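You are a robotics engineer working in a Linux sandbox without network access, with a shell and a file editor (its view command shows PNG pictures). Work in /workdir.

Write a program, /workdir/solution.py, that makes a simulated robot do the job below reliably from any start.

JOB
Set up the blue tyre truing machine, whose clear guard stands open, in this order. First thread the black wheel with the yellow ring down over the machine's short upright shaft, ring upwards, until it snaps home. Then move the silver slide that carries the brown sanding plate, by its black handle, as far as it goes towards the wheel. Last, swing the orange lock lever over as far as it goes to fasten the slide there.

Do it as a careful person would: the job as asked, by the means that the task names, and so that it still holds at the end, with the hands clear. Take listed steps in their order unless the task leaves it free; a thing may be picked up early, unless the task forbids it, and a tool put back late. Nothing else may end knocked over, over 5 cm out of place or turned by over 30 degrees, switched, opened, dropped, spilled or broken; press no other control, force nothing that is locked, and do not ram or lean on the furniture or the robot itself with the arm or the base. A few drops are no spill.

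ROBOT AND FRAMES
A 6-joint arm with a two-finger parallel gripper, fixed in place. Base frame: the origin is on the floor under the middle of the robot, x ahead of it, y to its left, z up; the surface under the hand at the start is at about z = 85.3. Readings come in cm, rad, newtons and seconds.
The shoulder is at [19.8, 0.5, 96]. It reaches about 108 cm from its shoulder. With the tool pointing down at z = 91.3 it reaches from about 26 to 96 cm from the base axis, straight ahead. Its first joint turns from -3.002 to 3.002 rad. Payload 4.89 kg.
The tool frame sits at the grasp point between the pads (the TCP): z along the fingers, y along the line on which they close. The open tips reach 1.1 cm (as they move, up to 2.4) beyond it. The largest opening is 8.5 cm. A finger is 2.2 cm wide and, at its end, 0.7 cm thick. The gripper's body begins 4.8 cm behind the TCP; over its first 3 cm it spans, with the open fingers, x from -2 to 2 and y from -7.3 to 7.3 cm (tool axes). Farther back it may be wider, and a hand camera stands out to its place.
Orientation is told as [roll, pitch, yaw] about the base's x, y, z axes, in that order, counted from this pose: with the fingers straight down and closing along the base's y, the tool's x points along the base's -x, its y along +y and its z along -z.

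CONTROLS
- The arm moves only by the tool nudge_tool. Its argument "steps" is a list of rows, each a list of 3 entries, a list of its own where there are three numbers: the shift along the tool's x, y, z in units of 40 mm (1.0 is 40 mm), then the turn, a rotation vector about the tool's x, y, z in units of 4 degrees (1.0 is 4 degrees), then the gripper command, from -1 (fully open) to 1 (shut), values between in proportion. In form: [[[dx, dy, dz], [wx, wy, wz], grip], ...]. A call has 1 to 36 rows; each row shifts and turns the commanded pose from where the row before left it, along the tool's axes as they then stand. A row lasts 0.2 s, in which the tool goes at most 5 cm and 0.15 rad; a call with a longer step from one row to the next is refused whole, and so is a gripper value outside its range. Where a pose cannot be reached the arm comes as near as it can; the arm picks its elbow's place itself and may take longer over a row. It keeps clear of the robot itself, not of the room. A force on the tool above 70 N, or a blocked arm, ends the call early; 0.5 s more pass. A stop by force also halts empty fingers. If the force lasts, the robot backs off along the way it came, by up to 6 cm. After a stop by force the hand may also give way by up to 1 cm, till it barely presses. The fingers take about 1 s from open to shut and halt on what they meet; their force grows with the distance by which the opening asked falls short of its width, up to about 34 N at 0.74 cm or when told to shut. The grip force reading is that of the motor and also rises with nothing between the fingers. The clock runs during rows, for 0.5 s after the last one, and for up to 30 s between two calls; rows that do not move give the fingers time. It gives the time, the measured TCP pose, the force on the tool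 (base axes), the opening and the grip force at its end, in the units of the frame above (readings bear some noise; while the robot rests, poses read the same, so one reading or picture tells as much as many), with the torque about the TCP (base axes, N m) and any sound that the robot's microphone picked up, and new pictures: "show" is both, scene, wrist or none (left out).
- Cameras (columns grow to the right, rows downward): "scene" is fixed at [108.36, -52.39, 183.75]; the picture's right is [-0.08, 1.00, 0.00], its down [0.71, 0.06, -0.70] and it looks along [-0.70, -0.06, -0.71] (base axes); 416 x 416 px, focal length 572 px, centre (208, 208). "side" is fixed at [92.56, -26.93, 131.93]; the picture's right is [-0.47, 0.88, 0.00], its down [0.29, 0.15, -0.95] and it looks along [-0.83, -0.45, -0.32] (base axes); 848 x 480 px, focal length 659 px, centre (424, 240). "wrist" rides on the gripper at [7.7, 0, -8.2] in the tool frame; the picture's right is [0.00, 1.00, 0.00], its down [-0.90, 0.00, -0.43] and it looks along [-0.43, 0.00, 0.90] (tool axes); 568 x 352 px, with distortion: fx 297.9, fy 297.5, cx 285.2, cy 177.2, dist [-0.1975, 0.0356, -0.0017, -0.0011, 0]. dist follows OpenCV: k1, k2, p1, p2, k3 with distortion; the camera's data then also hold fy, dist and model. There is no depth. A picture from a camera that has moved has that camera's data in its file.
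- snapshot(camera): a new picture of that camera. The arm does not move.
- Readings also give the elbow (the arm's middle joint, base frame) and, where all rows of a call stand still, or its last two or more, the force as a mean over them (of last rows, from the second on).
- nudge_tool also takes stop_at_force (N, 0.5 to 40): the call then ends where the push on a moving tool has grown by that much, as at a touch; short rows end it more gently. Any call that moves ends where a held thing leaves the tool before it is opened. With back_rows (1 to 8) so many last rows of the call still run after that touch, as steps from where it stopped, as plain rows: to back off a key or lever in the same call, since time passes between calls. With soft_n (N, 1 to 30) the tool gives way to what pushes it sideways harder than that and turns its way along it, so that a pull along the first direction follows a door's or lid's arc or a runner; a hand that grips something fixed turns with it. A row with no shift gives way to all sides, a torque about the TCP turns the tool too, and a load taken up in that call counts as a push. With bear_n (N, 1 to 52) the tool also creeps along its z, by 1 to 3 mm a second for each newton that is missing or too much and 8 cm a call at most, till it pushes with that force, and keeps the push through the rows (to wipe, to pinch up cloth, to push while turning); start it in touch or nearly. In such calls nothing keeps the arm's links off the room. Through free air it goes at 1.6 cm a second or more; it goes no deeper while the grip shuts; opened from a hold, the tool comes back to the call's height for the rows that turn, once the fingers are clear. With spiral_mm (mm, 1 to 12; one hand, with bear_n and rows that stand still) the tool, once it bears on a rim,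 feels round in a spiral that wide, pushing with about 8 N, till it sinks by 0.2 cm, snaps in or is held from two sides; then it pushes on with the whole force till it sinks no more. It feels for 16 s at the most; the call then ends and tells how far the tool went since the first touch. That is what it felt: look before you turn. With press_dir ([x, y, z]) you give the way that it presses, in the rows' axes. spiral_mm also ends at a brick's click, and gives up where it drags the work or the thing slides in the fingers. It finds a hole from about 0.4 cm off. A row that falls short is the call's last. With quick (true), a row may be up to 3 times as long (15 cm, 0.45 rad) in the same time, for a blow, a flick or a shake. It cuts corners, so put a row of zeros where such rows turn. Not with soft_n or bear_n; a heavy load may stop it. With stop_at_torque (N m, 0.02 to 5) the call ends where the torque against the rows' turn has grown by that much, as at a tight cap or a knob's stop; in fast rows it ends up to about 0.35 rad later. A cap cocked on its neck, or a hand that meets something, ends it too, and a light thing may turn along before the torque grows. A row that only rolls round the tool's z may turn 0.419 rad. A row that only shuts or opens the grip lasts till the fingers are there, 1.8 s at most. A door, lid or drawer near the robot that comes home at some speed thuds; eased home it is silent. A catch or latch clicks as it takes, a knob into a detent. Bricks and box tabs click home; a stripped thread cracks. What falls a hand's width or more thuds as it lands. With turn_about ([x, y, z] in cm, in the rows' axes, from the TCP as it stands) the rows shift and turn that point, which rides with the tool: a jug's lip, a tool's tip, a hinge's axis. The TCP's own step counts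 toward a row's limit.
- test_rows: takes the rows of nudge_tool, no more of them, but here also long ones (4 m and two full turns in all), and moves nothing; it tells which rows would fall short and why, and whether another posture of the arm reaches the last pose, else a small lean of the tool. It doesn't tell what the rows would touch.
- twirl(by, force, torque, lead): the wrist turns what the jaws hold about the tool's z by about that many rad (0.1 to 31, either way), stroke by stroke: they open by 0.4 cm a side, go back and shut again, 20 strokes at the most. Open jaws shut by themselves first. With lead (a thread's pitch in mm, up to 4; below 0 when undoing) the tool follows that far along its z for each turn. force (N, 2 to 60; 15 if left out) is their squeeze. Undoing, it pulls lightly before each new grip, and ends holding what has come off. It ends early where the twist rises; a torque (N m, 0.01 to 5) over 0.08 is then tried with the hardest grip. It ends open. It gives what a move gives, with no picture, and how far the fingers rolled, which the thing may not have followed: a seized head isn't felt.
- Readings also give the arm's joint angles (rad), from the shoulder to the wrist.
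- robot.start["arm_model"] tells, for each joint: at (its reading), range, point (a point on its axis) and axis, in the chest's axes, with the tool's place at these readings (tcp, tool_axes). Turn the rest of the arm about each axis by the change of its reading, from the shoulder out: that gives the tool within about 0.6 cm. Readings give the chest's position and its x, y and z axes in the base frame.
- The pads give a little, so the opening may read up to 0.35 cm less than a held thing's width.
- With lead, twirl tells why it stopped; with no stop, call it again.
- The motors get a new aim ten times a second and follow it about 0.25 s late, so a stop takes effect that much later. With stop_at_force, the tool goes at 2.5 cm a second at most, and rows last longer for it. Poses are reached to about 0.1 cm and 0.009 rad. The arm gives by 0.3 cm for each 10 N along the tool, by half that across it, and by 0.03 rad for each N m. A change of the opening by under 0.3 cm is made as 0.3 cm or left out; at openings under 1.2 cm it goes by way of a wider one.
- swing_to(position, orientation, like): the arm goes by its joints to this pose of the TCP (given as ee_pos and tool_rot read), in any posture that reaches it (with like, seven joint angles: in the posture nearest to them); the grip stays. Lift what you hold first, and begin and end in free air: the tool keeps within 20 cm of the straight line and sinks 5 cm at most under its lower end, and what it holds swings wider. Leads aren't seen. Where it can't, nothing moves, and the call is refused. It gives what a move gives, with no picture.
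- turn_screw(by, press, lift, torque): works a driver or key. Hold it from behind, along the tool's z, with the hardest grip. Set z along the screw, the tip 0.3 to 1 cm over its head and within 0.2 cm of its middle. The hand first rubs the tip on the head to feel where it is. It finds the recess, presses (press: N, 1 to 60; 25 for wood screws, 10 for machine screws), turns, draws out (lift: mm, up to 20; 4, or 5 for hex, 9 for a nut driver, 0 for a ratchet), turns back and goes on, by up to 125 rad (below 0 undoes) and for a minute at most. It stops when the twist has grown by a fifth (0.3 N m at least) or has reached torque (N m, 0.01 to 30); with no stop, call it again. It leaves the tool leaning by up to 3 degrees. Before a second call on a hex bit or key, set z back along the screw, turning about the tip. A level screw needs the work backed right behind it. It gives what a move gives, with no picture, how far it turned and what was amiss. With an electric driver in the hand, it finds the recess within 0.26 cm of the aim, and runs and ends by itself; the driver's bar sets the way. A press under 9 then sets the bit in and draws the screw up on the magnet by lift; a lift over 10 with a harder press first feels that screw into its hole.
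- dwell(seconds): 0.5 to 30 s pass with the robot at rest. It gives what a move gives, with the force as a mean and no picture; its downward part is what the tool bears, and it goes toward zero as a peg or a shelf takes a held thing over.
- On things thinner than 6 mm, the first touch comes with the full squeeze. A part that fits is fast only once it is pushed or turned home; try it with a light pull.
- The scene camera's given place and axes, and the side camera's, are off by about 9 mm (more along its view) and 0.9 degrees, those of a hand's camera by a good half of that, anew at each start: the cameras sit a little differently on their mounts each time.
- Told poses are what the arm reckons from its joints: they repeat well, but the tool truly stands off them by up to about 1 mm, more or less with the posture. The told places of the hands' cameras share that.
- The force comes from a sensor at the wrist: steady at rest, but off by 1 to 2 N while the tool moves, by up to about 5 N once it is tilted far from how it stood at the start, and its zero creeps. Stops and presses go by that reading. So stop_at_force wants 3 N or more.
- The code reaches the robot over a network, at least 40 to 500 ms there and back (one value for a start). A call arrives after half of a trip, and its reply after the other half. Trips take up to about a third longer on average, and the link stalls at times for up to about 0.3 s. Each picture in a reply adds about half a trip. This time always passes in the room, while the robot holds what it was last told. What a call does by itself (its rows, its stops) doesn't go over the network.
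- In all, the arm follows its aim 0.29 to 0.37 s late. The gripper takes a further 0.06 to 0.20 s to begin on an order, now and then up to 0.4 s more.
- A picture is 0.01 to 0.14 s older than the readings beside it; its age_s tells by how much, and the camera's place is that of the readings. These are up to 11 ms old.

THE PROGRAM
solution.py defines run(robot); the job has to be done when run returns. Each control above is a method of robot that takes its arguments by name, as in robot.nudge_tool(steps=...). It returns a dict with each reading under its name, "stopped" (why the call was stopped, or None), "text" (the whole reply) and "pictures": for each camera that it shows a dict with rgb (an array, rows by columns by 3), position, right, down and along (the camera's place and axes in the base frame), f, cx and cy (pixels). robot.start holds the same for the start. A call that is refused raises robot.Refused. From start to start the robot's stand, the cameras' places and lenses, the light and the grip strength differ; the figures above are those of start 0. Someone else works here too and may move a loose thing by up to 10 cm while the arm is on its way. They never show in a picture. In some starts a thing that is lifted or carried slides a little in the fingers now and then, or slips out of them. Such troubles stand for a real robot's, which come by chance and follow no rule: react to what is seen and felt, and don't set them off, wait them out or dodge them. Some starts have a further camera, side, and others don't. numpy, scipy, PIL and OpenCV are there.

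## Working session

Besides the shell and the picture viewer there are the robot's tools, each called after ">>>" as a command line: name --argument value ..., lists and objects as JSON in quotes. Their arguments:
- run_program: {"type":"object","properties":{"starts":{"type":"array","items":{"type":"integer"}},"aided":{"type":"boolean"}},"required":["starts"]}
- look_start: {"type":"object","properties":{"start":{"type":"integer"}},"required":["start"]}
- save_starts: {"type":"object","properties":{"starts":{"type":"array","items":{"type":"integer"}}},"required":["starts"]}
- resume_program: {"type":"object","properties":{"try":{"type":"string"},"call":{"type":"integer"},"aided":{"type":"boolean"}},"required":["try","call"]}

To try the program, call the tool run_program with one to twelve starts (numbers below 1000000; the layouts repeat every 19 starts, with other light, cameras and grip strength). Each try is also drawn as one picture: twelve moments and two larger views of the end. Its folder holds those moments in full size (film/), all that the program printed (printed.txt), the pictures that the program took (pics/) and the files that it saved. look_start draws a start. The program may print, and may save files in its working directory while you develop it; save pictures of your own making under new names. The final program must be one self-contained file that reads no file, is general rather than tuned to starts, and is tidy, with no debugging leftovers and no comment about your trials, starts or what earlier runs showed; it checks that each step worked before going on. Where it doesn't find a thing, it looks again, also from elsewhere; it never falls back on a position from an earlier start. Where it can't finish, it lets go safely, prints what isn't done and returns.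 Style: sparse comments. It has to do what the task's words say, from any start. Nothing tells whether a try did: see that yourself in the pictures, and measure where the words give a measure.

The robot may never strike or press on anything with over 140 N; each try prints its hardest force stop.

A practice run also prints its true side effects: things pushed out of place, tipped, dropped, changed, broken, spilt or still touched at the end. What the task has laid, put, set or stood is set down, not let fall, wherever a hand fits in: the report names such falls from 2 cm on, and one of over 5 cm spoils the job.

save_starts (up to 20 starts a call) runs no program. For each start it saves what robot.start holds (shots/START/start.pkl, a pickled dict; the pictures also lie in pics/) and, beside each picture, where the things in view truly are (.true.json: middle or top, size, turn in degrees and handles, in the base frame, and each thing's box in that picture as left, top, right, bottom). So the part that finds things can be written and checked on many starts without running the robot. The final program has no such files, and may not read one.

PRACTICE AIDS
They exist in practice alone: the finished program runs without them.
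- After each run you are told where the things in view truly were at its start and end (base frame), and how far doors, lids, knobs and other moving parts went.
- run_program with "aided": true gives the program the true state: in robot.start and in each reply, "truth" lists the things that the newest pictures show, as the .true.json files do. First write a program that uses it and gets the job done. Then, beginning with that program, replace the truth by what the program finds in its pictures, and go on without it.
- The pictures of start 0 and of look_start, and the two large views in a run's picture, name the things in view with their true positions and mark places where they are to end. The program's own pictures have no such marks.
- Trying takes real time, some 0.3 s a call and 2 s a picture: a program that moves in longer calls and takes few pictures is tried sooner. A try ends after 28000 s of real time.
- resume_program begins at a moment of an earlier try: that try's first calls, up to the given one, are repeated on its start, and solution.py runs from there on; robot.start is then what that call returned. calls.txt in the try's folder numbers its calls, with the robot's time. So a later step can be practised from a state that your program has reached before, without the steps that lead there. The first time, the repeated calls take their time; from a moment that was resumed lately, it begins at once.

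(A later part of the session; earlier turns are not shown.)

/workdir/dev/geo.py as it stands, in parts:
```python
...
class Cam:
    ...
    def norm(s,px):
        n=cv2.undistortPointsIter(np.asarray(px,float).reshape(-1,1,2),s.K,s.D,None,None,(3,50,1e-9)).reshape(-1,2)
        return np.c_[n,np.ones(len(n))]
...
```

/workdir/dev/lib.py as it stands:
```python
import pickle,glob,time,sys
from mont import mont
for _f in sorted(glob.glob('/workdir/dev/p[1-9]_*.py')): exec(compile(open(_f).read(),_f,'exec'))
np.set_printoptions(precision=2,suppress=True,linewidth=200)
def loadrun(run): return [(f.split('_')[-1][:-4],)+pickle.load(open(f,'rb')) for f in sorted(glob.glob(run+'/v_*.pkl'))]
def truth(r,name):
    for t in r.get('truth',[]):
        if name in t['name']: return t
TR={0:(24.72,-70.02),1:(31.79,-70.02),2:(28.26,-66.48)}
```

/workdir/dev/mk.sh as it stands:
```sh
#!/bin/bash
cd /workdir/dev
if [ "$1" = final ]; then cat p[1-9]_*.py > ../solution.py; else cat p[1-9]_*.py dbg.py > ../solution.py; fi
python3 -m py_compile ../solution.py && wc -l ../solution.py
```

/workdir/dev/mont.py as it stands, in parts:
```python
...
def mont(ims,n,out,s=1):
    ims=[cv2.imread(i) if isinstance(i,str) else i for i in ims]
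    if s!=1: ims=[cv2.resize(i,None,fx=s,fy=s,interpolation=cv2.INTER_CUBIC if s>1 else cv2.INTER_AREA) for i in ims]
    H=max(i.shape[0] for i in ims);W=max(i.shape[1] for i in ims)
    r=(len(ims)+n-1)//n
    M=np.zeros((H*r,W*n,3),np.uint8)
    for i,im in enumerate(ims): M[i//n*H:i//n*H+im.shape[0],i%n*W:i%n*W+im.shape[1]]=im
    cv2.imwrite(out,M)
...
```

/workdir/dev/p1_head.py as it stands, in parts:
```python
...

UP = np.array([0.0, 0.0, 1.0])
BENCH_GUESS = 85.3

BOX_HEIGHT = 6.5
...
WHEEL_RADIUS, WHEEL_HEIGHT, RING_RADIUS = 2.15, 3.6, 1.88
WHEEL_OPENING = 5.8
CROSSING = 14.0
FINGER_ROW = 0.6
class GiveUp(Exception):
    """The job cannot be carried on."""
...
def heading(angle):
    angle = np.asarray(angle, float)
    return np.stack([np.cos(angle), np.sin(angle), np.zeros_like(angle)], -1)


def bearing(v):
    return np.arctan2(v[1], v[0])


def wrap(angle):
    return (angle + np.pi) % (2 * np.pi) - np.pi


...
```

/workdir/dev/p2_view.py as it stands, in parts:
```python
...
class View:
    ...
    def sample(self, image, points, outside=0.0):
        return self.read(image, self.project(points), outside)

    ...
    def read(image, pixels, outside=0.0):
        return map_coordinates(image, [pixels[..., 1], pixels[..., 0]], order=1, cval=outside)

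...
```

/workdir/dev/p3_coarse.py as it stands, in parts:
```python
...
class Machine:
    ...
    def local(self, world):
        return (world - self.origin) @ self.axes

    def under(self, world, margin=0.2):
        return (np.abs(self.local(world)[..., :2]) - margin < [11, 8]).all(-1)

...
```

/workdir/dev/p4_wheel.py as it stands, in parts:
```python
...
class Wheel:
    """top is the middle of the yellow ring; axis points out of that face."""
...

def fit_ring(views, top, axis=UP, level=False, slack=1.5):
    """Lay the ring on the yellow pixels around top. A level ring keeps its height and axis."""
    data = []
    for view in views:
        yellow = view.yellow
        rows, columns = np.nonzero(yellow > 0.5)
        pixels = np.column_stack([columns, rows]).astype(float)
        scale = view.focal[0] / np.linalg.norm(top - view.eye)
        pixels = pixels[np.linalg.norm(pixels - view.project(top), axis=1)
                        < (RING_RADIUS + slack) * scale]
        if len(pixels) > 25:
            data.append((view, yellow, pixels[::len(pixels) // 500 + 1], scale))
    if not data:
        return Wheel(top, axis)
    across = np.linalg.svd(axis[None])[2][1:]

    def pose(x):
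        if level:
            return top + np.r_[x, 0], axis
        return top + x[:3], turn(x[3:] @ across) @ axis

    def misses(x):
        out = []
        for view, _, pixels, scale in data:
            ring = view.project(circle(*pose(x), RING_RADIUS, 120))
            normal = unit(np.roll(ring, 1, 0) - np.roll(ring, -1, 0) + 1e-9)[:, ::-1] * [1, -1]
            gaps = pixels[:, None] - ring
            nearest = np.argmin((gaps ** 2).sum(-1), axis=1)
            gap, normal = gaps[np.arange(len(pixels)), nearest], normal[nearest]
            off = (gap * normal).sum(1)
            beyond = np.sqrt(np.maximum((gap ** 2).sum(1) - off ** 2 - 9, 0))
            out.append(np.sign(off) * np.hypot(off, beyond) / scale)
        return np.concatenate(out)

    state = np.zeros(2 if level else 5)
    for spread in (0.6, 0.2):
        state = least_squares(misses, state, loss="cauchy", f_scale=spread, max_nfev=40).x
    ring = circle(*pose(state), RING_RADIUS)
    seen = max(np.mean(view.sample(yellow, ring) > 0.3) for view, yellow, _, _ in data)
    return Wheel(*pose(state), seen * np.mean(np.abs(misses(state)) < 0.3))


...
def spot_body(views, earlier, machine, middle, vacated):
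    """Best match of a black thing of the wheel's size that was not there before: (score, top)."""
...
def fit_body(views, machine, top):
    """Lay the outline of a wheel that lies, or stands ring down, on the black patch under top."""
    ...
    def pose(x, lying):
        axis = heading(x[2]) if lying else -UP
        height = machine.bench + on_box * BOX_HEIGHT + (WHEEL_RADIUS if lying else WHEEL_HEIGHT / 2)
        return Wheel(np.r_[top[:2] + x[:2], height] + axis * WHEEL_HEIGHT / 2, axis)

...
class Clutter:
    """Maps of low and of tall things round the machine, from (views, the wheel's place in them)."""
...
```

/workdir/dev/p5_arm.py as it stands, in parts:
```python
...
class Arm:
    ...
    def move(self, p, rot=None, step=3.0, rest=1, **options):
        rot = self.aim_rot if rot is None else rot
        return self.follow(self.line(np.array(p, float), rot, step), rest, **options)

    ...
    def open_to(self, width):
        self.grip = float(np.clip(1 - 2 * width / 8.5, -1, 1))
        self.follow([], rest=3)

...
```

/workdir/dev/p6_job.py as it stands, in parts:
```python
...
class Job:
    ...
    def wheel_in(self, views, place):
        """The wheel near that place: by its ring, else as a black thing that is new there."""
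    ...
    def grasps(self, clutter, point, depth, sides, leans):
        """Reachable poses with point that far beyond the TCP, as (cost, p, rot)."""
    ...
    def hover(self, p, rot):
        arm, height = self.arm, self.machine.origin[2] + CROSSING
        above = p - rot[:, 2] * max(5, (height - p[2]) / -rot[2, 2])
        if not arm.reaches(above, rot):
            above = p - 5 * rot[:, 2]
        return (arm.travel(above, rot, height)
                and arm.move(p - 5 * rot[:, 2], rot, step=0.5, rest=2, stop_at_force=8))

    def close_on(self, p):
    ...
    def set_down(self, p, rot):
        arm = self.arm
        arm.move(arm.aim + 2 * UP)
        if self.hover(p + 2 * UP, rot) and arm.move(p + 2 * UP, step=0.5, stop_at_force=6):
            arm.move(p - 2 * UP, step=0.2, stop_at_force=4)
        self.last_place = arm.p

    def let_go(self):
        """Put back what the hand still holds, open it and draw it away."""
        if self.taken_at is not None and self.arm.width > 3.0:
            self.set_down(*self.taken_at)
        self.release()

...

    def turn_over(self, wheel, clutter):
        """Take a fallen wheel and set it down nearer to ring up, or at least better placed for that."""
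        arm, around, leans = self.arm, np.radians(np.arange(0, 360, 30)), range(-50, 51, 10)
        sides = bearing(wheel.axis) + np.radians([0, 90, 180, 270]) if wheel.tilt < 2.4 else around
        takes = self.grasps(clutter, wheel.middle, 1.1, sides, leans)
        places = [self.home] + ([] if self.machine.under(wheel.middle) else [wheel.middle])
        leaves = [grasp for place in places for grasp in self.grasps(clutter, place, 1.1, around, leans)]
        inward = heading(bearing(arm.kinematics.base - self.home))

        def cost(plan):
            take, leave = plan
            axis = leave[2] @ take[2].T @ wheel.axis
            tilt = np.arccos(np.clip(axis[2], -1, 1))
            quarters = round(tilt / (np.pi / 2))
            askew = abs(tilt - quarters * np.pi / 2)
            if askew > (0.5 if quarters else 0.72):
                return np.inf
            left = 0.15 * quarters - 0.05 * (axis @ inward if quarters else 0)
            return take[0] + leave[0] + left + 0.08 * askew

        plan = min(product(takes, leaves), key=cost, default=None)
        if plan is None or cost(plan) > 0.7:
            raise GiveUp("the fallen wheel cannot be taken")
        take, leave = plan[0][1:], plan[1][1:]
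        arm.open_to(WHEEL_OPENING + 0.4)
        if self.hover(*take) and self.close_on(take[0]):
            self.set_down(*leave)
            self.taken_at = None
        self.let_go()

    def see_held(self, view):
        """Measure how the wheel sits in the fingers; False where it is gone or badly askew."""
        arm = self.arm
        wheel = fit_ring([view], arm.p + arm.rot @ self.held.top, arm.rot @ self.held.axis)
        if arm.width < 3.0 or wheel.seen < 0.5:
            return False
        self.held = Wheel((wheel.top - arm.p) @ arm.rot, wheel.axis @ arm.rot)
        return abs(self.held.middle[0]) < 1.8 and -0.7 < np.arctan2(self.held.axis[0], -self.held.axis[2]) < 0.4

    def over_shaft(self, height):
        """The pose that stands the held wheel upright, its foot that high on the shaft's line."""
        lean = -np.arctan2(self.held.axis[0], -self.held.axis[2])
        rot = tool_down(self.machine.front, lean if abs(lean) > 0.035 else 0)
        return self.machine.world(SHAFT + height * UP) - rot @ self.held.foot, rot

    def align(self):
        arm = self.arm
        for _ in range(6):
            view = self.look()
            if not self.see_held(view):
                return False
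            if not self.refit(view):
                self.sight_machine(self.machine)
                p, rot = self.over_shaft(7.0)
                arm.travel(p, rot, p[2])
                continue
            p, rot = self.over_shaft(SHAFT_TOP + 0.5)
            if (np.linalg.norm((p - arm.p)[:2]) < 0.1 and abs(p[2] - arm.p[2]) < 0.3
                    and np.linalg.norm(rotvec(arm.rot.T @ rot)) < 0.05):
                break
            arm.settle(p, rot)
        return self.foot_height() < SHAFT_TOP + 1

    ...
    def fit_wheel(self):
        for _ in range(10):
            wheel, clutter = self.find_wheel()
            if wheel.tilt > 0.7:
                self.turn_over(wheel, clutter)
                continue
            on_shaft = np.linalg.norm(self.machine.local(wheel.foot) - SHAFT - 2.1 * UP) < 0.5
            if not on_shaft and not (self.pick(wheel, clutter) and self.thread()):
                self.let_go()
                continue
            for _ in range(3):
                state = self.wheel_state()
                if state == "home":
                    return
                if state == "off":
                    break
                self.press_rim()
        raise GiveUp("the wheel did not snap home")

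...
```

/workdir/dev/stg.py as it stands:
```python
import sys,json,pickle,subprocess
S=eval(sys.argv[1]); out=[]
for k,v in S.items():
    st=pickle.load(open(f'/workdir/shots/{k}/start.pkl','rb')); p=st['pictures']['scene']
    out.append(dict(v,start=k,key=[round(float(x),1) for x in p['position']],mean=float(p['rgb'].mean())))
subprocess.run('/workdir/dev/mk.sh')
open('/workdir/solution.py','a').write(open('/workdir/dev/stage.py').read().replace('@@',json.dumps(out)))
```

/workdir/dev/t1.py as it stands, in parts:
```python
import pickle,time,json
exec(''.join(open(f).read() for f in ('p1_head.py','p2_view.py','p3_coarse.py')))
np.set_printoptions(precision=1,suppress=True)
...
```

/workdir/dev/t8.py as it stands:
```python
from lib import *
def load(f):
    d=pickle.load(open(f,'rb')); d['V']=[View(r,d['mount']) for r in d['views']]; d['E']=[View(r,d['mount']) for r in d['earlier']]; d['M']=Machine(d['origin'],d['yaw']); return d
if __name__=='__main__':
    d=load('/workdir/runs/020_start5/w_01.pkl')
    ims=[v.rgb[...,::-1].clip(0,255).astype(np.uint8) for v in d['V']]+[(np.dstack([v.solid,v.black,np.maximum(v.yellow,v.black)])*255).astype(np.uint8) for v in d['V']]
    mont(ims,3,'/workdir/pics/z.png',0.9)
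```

```bash
cd /workdir/dev; python3 - <<'E'
import re
def sub(f,a,b):
    s=open(f).read(); assert s.count(a)==1,(f,a,s.count(a)); open(f,'w').write(s.replace(a,b))
sub('p4_wheel.py','''def fit_ring(views, top, axis=UP, level=False, slack=1.5):
    """Lay the ring on the yellow pixels around top. A level ring keeps its height and axis."""
    data = []
    for view in views:
        yellow = view.yellow
        rows, columns = np.nonzero(yellow > 0.5)
''','''def lay_ring(views, top, axis, level, slack):
    data = []
    for view in views:
        rows, columns = np.nonzero(view.yellow > 0.5)
''')
sub('p4_wheel.py','data.append((view, yellow, pixels[','data.append((view, pixels[')
sub('p4_wheel.py','for view, _, pixels, scale in data:','for view, pixels, scale in data:')
sub('p4_wheel.py','''    seen = max(np.mean(view.sample(yellow, ring) > 0.3) for view, yellow, _, _ in data)
    return Wheel(*pose(state), seen * np.mean(np.abs(misses(state)) < 0.3))
''','''    seen = np.median([np.mean(view.sample(view.yellow, ring) > 0.3) for view in views])
    return Wheel(*pose(state), seen * np.mean(np.abs(misses(state)) < 0.3))


def fit_ring(views, top, axis=UP, level=False):
    """Lay the ring on the yellow pixels around top. A level ring keeps its height and axis."""
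    rough = max((lay_ring(views, top, axis, level, slack) for slack in (0.4, 1.5)),
                key=lambda wheel: wheel.seen)
    return lay_ring(views, rough.top, rough.axis, level, 0.5)
''')
sub('p6_job.py','''        if self.hover(p + 2 * UP, rot) and arm.move(p + 2 * UP, step=0.5, stop_at_force=6):
''','''        nearby = np.linalg.norm((p - arm.p)[:2]) < 3 and arm.rot[:, 1] @ rot[:, 1] > 0.95
        if ((nearby or self.hover(p + 2 * UP, rot))
                and arm.move(p + 2 * UP, rot, step=0.5, stop_at_force=6)):
''')
s=open('p6_job.py').read()
a=s.index('    def turn_over'); b=s.index('    def see_held')
s=s[:a]+'''    def turn_over(self, wheel, clutter):
        """Take a fallen wheel and set it down nearer to ring up, or at least with more room."""
        arm, around, leans = self.arm, np.radians(np.arange(0, 360, 30)), range(-50, 51, 10)
        sides = bearing(wheel.axis) + np.radians([0, 90, 180, 270]) if wheel.tilt < 2.4 else around
        takes = self.grasps(clutter, wheel.middle, 1.1, sides, leans)
        places = [] if self.machine.under(wheel.middle) else [wheel.middle]
        if not places or np.linalg.norm(wheel.middle - self.home) > 3:
            places.append(self.home)
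        leaves = [(*grasp, place is self.home) for place in places
                  for grasp in self.grasps(clutter, place, 1.1, around, leans)]
        inward = heading(bearing(arm.kinematics.base - self.home))

        def work_left(axis):
            tilt = np.arccos(np.clip(axis[2], -1, 1))
            quarters = round(tilt / (np.pi / 2))
            facing = axis @ inward if quarters == 1 else 0
            return 0.15 * quarters - 0.05 * facing, abs(tilt - quarters * np.pi / 2), quarters

        def cost(plan):
            (take_cost, _, take), (leave_cost, _, leave, carried) = plan
            left, askew, quarters = work_left(leave @ take.T @ wheel.axis)
            idle = not carried and left > work_left(wheel.axis)[0] - 0.02
            if idle or askew > (0.5 if quarters else 0.72):
                return np.inf
            return take_cost + leave_cost + left + 0.08 * askew

        plan = min(product(takes, leaves), key=cost, default=None)
        if plan is None or cost(plan) > 0.7:
            raise GiveUp("the fallen wheel cannot be taken")
        take, leave = plan[0][1:3], plan[1][1:3]
        arm.open_to(WHEEL_OPENING + 0.4)
        if self.hover(*take) and self.close_on(take[0]):
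            self.set_down(*leave)
            self.taken_at = None
        self.let_go()

'''+s[b:]
s=s.replace("self.over_shaft(7.0)","self.over_shaft(CARRYING)")
open('p6_job.py','w').write(s)
sub('p1_head.py','CROSSING = 14.0','CARRYING, CROSSING = 5.5, 14.0')
E
cat > t15.py <<'E'
from t8 import *
class R: pass
for run,k,st in (('021_start10',1,10),('021_start10',2,10),('021_start9',1,9),('021_start9',3,9),('021_start8',1,8),('021_start8',3,8),('021_start5',1,5),('022_start8',1,8),('022_start8',2,8),('022_start9',1,9),('022_start9',2,9),('022_start9',3,9),('022_start9',6,9),('022_start9',7,9),('022_start9',8,9),('022_start10',1,10),('022_start10',2,10),('022_start10',4,10)):
    d=load(f'/workdir/runs/{run}/w_{k:02d}.pkl'); M=d['M']
    r=R(); r.start=pickle.load(open(f'/workdir/shots/{st}/start.pkl','rb'))
    J=Job(r); J.machine,J.home,J.earlier=M,d['home'],d['E']; t=time.time()
    w=J.wheel_in(d['V'],d['place'])
    if w is None: print(run,k,None); continue
    C=Clutter(M,[(d['V'],w.middle),(d['E'],d['home'])])
    def desc(p,rot): return f"{M.local(p).round(1)} s{np.degrees(wrap(bearing(rot[:,0])-M.yaw)):.0f} l{np.degrees(np.arcsin(-rot[2,0])):.0f} c {C.cost(p,rot):.2f}"
    T=[]
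    J.arm.open_to=lambda w:None; J.hover=lambda *a:T.append(a) or True; J.close_on=lambda p:True; J.set_down=lambda *a:T.append(a); J.let_go=lambda:None
    tr=d['truth'][0]
    print(run,k,'err',np.linalg.norm(w.middle-tr['centre']).round(1),tr['tilt'],(w.axis@M.axes).round(1),end=' | ')
    if w.tilt<0.7: print('upright'); continue
    try: J.turn_over(w,C); print(desc(*T[0]),'->',desc(*T[1]),(T[1][1]@T[0][1].T@w.axis@M.axes).round(1),round(time.time()-t,1))
    except GiveUp as e: print(e)
E
python3 t15.py
```

```text
021_start10 1 err 0.3 90 [1. 0. 0.] | [ 2.6  9.7 -3.2] s-87 l-0 c 0.00 -> [20.2 16.9 -3.5] s45 l-0 c 0.08 [-0.7  0.7  0. ] 6.2
021_start10 2 err 0.3 90 [1. 0. 0.] | [ 2.7  9.8 -3.3] s-88 l-10 c 0.03 -> [20.2 16.9 -3.5] s45 l-0 c 0.07 [-0.7  0.7 -0. ] 5.1
021_start9 1 err 0.2 90 [-0.1 -1.   0. ] | [13.2 10.1 -3.2] s-95 l-0 c 0.00 -> [13.5 10.9 -3.6] s-105 l-50 c 0.04 [-0.2 -0.6  0.8] 6.0
021_start9 3 err 0.2 90 [0.7 0.7 0. ] | [20.2 17.  -3.3] s44 l10 c 0.00 -> [20.3 17.7 -3.6] s-105 l-50 c 0.03 [-0.1 -0.5  0.9] 4.6
021_start8 1 err 0.1 180 [ 0.  0. -1.] | [8.9 2.9 2.5] s-105 l-50 c 0.01 -> [20.2 17.6 -3.8] s75 l40 c 0.10 [-0.3 -1.  -0. ] 4.9
021_start8 3 err 0.2 90 [1.  0.2 0. ] | [20.  17.2 -3.2] s12 l-0 c 0.00 -> [20.2 18.  -3.6] s-105 l-50 c 0.03 [-0.2 -0.6  0.8] 2.5
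021_start5 1 err 0.3 90 [ 1. -0.  0.] | [12.6  6.4 -3.2] s180 l-0 c 0.02 -> [12.6  6.4 -3.2] s15 l-0 c 0.02 [-1.  -0.3  0. ] 3.2
022_start8 1 err 0.2 90 [0.8 0.6 0. ] | [6.8 1.3 3. ] s-141 l-40 c 0.01 -> [20.1 16.8 -3.6] s-45 l10 c 0.07 [-0.5  0.5  0.8] 4.8
022_start8 2 err 0.1 90 [0.8 0.6 0. ] | [6.9 1.3 3. ] s-142 l-40 c 0.01 -> [19.9 16.8 -3.6] s-135 l10 c 0.06 [0.5 0.5 0.8] 5.5
022_start9 1 err 0.1 54 [ 0.  -0.8  0.6] | [13.5 11.6 -2.7] s-87 l10 c 0.00 -> [13.6 12.3 -2.8] s-105 l-30 c 0.01 [-0.1 -0.3  1. ] 4.7
022_start9 2 err 0.2 90 [-0.8  0.6  0. ] | [16.4  9.2 -3.3] s143 l10 c 0.04 -> [19.3 16.8 -3.8] s15 l-40 c 0.03 [0.6 0.2 0.8] 6.1
022_start9 3 err 0.1 90 [-1.   0.2  0. ] | [16.5  9.1 -3.3] s166 l10 c 0.02 -> [19.3 16.8 -3.8] s15 l-40 c 0.06 [0.6 0.2 0.8] 5.9
022_start9 6 err 0.1 180 [ 0.  0. -1.] | [12.9 11.9 -3.9] s75 l40 c 0.06 -> [12.8 11.8 -3.7] s-105 l-30 c 0.04 [-0.2 -0.9 -0.3] 6.4
022_start9 7 err 3.6 90 [ 0.  0. -1.] | [13.1 15.2 -3.9] s75 l-40 c 0.07 -> [13.4 15.3 -3.7] s-75 l30 c 0.05 [-0.2  0.9 -0.3] 4.9
022_start9 8 err 0.2 90 [-0.2 -1.   0. ] | [13.  12.1 -3.3] s76 l-20 c 0.01 -> [19.5 16.9 -3.7] s-165 l30 c 0.01 [0.6 0.2 0.8] 6.0
022_start10 1 err 0.3 180 [ 0.  0. -1.] | [ 2.6 13.7 -3.6] s-75 l10 c 0.03 -> [20.  16.8 -3.6] s-135 l10 c 0.05 [ 0.  0. -1.] 5.9
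022_start10 2 err 0.3 180 [ 0.  0. -1.] | [ 2.3 13.6 -3.6] s-75 l10 c 0.01 -> [19.9 16.9 -3.6] s-165 l10 c 0.04 [-0. -0. -1.] 6.0
022_start10 4 err 0.2 0 [-0.  0.  1.] | upright
```

```bash
cd /workdir/dev; cat > t16.py <<'E'
from t8 import *
import glob
for f in sorted(glob.glob('/workdir/runs/02[1-9]_start*/w_*.pkl')):
    d=load(f); M=d['M']; V=d['V']; place=d['place']
    if not d['truth'] or d['truth'][0]['tilt']<80: continue
    t=d['truth'][0]
    sc,top=spot_body(V,d['E'],M,place,d['home']); w=fit_body(V,M,top)
    print(f[14:],t['tilt'],f"{sc:.2f} spot err {np.linalg.norm((top-t['centre'])[:2]):.1f} fit err {np.linalg.norm(w.middle-t['centre']):.1f} tilt {np.degrees(w.tilt):.0f}")
d=load('/workdir/runs/022_start9/w_07.pkl')
ims=[v.rgb[...,::-1].clip(0,255).astype(np.uint8) for v in d['V']]
mont(ims,3,'/workdir/pics/z.png',0.8)
E
python3 t16.py
```

```text
021_start10/w_01.pkl 90 0.96 spot err 0.2 fit err 0.3 tilt 90
021_start10/w_02.pkl 90 0.95 spot err 0.1 fit err 0.3 tilt 90
021_start5/w_01.pkl 90 0.94 spot err 0.1 fit err 0.3 tilt 90
021_start5/w_02.pkl 90 1.00 spot err 0.1 fit err 0.2 tilt 90
021_start5/w_03.pkl 90 1.00 spot err 0.2 fit err 0.3 tilt 90
021_start5/w_04.pkl 90 1.00 spot err 0.1 fit err 0.3 tilt 90
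021_start8/w_01.pkl 180 0.98 spot err 0.2 fit err 0.1 tilt 180
021_start8/w_02.pkl 90 1.00 spot err 0.2 fit err 0.2 tilt 90
021_start8/w_03.pkl 90 1.00 spot err 0.2 fit err 0.2 tilt 90
021_start8/w_04.pkl 90 1.00 spot err 0.1 fit err 0.1 tilt 90
021_start8/w_05.pkl 90 1.00 spot err 0.0 fit err 0.1 tilt 90
021_start8/w_06.pkl 90 1.00 spot err 0.1 fit err 0.1 tilt 90
021_start8/w_07.pkl 90 1.00 spot err 0.1 fit err 0.1 tilt 90
021_start8/w_08.pkl 90 1.00 spot err 0.1 fit err 0.2 tilt 90
021_start8/w_09.pkl 90 1.00 spot err 0.1 fit err 0.2 tilt 90
021_start9/w_01.pkl 90 0.96 spot err 0.1 fit err 0.2 tilt 90
021_start9/w_02.pkl 90 1.00 spot err 0.2 fit err 0.2 tilt 90
021_start9/w_03.pkl 90 1.00 spot err 0.3 fit err 0.2 tilt 90
021_start9/w_04.pkl 90 0.98 spot err 0.2 fit err 0.1 tilt 90
021_start9/w_05.pkl 90 1.00 spot err 0.4 fit err 0.1 tilt 90
021_start9/w_06.pkl 90 1.00 spot err 0.3 fit err 0.2 tilt 90
021_start9/w_07.pkl 90 1.00 spot err 0.3 fit err 0.1 tilt 90
021_start9/w_08.pkl 90 1.00 spot err 0.3 fit err 0.2 tilt 90
021_start9/w_09.pkl 90 1.00 spot err 0.3 fit err 0.2 tilt 90
022_start10/w_01.pkl 180 0.93 spot err 0.3 fit err 0.3 tilt 180
022_start10/w_02.pkl 180 0.93 spot err 0.3 fit err 0.3 tilt 180
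022_start10/w_03.pkl 180 0.93 spot err 0.1 fit err 0.3 tilt 180
022_start8/w_01.pkl 90 0.98 spot err 0.5 fit err 0.2 tilt 90
022_start8/w_02.pkl 90 0.98 spot err 0.3 fit err 0.1 tilt 90
022_start8/w_03.pkl 90 0.99 spot err 0.2 fit err 0.1 tilt 90
022_start8/w_04.pkl 90 0.99 spot err 0.3 fit err 0.1 tilt 90
022_start8/w_05.pkl 90 0.99 spot err 0.1 fit err 0.1 tilt 90
022_start8/w_06.pkl 90 0.99 spot err 0.1 fit err 0.1 tilt 90
022_start8/w_07.pkl 90 0.99 spot err 0.1 fit err 0.1 tilt 90
022_start8/w_08.pkl 90 0.99 spot err 0.2 fit err 0.1 tilt 90
022_start8/w_09.pkl 90 0.99 spot err 0.3 fit err 0.1 tilt 90
022_start9/w_02.pkl 90 0.99 spot err 0.2 fit err 0.2 tilt 90
022_start9/w_03.pkl 90 0.99 spot err 0.1 fit err 0.1 tilt 90
022_start9/w_04.pkl 90 1.00 spot err 0.1 fit err 0.1 tilt 90
022_start9/w_05.pkl 90 0.99 spot err 0.2 fit err 0.1 tilt 90
022_start9/w_06.pkl 180 0.95 spot err 0.2 fit err 0.1 tilt 180
022_start9/w_07.pkl 90 0.93 spot err 0.1 fit err 3.6 tilt 180
022_start9/w_08.pkl 90 0.93 spot err 0.2 fit err 0.2 tilt 90
```

View /workdir/pics/z.png

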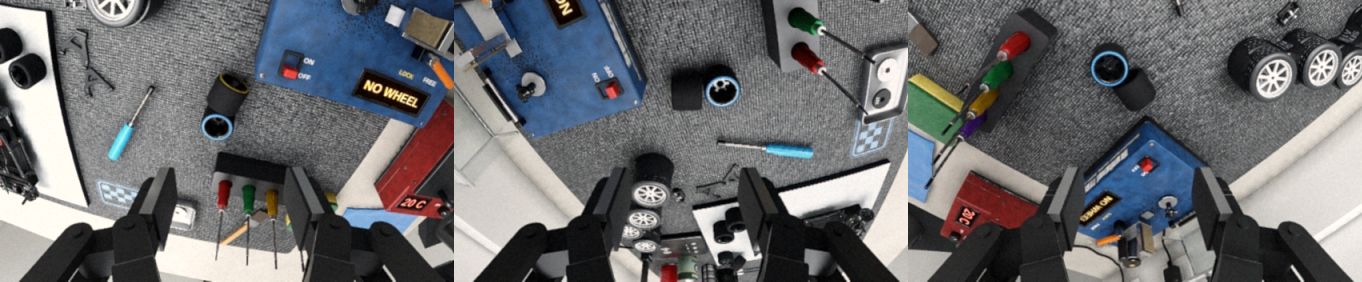

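```bash
cd /workdir/dev; python3 - <<'E'
def sub(f,a,b):
    s=open(f).read(); assert s.count(a)==1,(f,a,s.count(a)); open(f,'w').write(s.replace(a,b))
sub('p4_wheel.py',"return Wheel(np.r_[top[:2] + x[:2], height] + axis * WHEEL_HEIGHT / 2, axis)",
 "shift = 0.7 * np.tanh(x[:2])\n        return Wheel(np.r_[top[:2] + shift, height] + axis * WHEEL_HEIGHT / 2, axis)")
s=open('p6_job.py').read()
a=s.index('    def turn_over'); b=s.index('    def see_held')
s=s[:a]+'''    def turn_over(self, wheel, clutter):
        """Take a fallen wheel and set it down nearer to ring up, or at least with more room."""
        arm, around, leans = self.arm, np.radians(np.arange(0, 360, 30)), range(-50, 51, 10)
        sides = bearing(wheel.axis) + np.radians([0, 90, 180, 270]) if wheel.tilt < 2.4 else around
        takes = self.grasps(clutter, wheel.middle, 1.1, sides, leans)
        away = np.linalg.norm(wheel.middle - self.home) > 3
        places = [self.home] * int(away) + [wheel.middle] * int(not self.machine.under(wheel.middle))
        leaves = [(*grasp, away and place is wheel.middle) for place in places
                  for grasp in self.grasps(clutter, place, 1.1, around, leans)]
        inward = heading(bearing(arm.kinematics.base - self.home))

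        def work_left(quarters, axis, cramped):
            return 0.15 * quarters + (0.1 if cramped else -0.05 * axis @ inward) if quarters else 0

        now = work_left(max(round(wheel.tilt / QUARTER), 1), wheel.axis, away)

        def cost(plan):
            (take_cost, _, take), (leave_cost, _, leave, cramped) = plan
            axis = leave @ take.T @ wheel.axis
            tilt = np.arccos(np.clip(axis[2], -1, 1))
            quarters = round(tilt / QUARTER)
            askew, left = abs(tilt - quarters * QUARTER), work_left(quarters, axis, cramped)
            if left > now - 0.02 or askew > (0.5 if quarters else 0.72):
                return np.inf
            return take_cost + leave_cost + left + 0.08 * askew

        plan = min(product(takes, leaves), key=cost, default=None)
        if plan is None or cost(plan) > 0.8:
            raise GiveUp("the fallen wheel cannot be taken")
        take, leave = plan[0][1:3], plan[1][1:3]
        arm.open_to(WHEEL_OPENING + 0.4)
        if self.hover(*take) and self.close_on(take[0]):
            self.set_down(*leave)
            self.taken_at = None
        self.let_go()

'''+s[b:]
s=s.replace("if wheel.tilt > 0.7:","if wheel.tilt > 0.35:").replace("for _ in range(10):\n            wheel, clutter","for _ in range(12):\n            wheel, clutter")
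s=s.replace('raise GiveUp("the wheel did not snap home")','raise GiveUp("the wheel could not be brought home on the shaft")')
open('p6_job.py','w').write(s)
sub('p1_head.py','UP = np.array([0.0, 0.0, 1.0])\n','UP = np.array([0.0, 0.0, 1.0])\nQUARTER = np.pi / 2\n')
E
sed -i 's/w.tilt<0.7/w.tilt<0.35/' t15.py; python3 t16.py | awk '{print $1,$2,$9,$11}' | awk '$3>0.3 || $2!=$4'; python3 t15.py
```

```text
021_start10 1 err 0.3 90 [1. 0. 0.] | [ 2.6  9.9 -3.3] s-89 l-10 c 0.05 -> [20.2 16.9 -3.5] s45 l-0 c 0.08 [-0.7  0.7 -0. ] 4.7
021_start10 2 err 0.3 90 [1.  0.1 0. ] | [ 2.7  9.6 -3.2] s-87 l-0 c 0.01 -> [20.2 16.9 -3.5] s45 l-0 c 0.07 [-0.7  0.7  0. ] 4.9
021_start9 1 err 0.2 90 [-0.1 -1.   0. ] | [13.2 10.1 -3.2] s-94 l-0 c 0.00 -> [13.5 10.9 -3.6] s-105 l-50 c 0.04 [-0.2 -0.6  0.8] 3.2
021_start9 3 err 0.2 90 [0.7 0.7 0. ] | [20.1 17.  -3.3] s45 l10 c 0.00 -> [19.2 16.7 -3.6] s15 l-50 c 0.03 [0.5 0.1 0.9] 2.7
021_start8 1 err 0.1 180 [ 0.  0. -1.] | [8.9 2.9 2.5] s-105 l-50 c 0.01 -> [20.2 17.6 -3.8] s75 l40 c 0.10 [-0.3 -1.  -0. ] 3.8
021_start8 3 err 0.2 90 [1.  0.2 0. ] | [20.  17.2 -3.2] s12 l-0 c 0.00 -> [20.2 18.  -3.6] s-105 l-50 c 0.03 [-0.2 -0.6  0.8] 3.2
021_start5 1 err 0.3 90 [1.  0.1 0. ] | [12.8  6.4 -3.3] s-177 l-10 c 0.02 -> [19.4 16.8 -3.8] s-165 l40 c 0.10 [0.6 0.2 0.8] 4.8
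022_start8 1 err 0.2 90 [0.8 0.6 0. ] | [6.8 1.3 3. ] s-141 l-40 c 0.01 -> [20.1 16.8 -3.6] s-45 l10 c 0.07 [-0.5  0.5  0.8] 3.9
022_start8 2 err 0.1 90 [0.8 0.6 0. ] | [6.9 1.3 3. ] s-140 l-40 c 0.01 -> [19.9 16.8 -3.6] s-135 l10 c 0.06 [0.5 0.5 0.8] 3.6
022_start9 1 err 0.1 54 [ 0.  -0.8  0.6] | [13.5 11.6 -2.7] s-87 l10 c 0.00 -> [13.6 12.3 -2.8] s-105 l-30 c 0.01 [-0.1 -0.3  1. ] 3.8
022_start9 2 err 0.2 90 [-0.8  0.6  0. ] | [16.6  9.1 -3.2] s142 l-0 c 0.02 -> [19.2 16.8 -4. ] s15 l-50 c 0.06 [0.6 0.2 0.8] 3.3
022_start9 3 err 0.2 90 [-1.   0.2  0. ] | [16.5  9.  -3.3] s166 l10 c 0.03 -> [19.3 16.8 -3.8] s15 l-40 c 0.06 [0.6 0.2 0.8] 5.8
022_start9 6 err 0.2 180 [ 0.  0. -1.] | [12.8 11.8 -3.7] s-105 l-30 c 0.04 -> [20.2 17.7 -3.8] s75 l40 c 0.08 [-0.2 -0.9 -0.3] 5.8
022_start9 7 err 0.2 90 [-0.2 -1.   0. ] | [12.9 12.1 -3.3] s76 l-20 c 0.01 -> [19.3 16.8 -3.8] s-165 l40 c 0.02 [0.5 0.1 0.9] 4.9
022_start9 8 err 0.2 90 [-0.3 -1.   0. ] | [12.9 12.1 -3.3] s73 l-20 c 0.01 -> [19.5 16.9 -3.7] s-165 l30 c 0.01 [0.6 0.2 0.8] 4.8
022_start10 1 err 0.3 180 [ 0.  0. -1.] | [ 2.6 13.8 -3.6] s-75 l10 c 0.03 -> [20.  16.8 -3.6] s-135 l10 c 0.05 [ 0.  0. -1.] 4.9
022_start10 2 err 0.3 180 [ 0.  0. -1.] | [ 2.3 13.6 -3.6] s-75 l10 c 0.01 -> [19.9 16.9 -3.6] s-165 l10 c 0.04 [-0. -0. -1.] 4.9
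022_start10 4 err 0.2 0 [-0.  0.  1.] | upright
```

```bash
cd /workdir; python3 dev/stg.py "{8:dict(drops=[[5.7,-1.5,3.6,0,0]]), 10:dict(drops=[[3,8.6,6,0,0]]), 13:dict(moves=[[9,-1,25]]), 14:dict(moves=[[-4,-8]],noside=1), 12:dict(nofixed=1,weak=4), 38:dict(moves=[[3,8]])}"
```

```text
1195 ../solution.py
```

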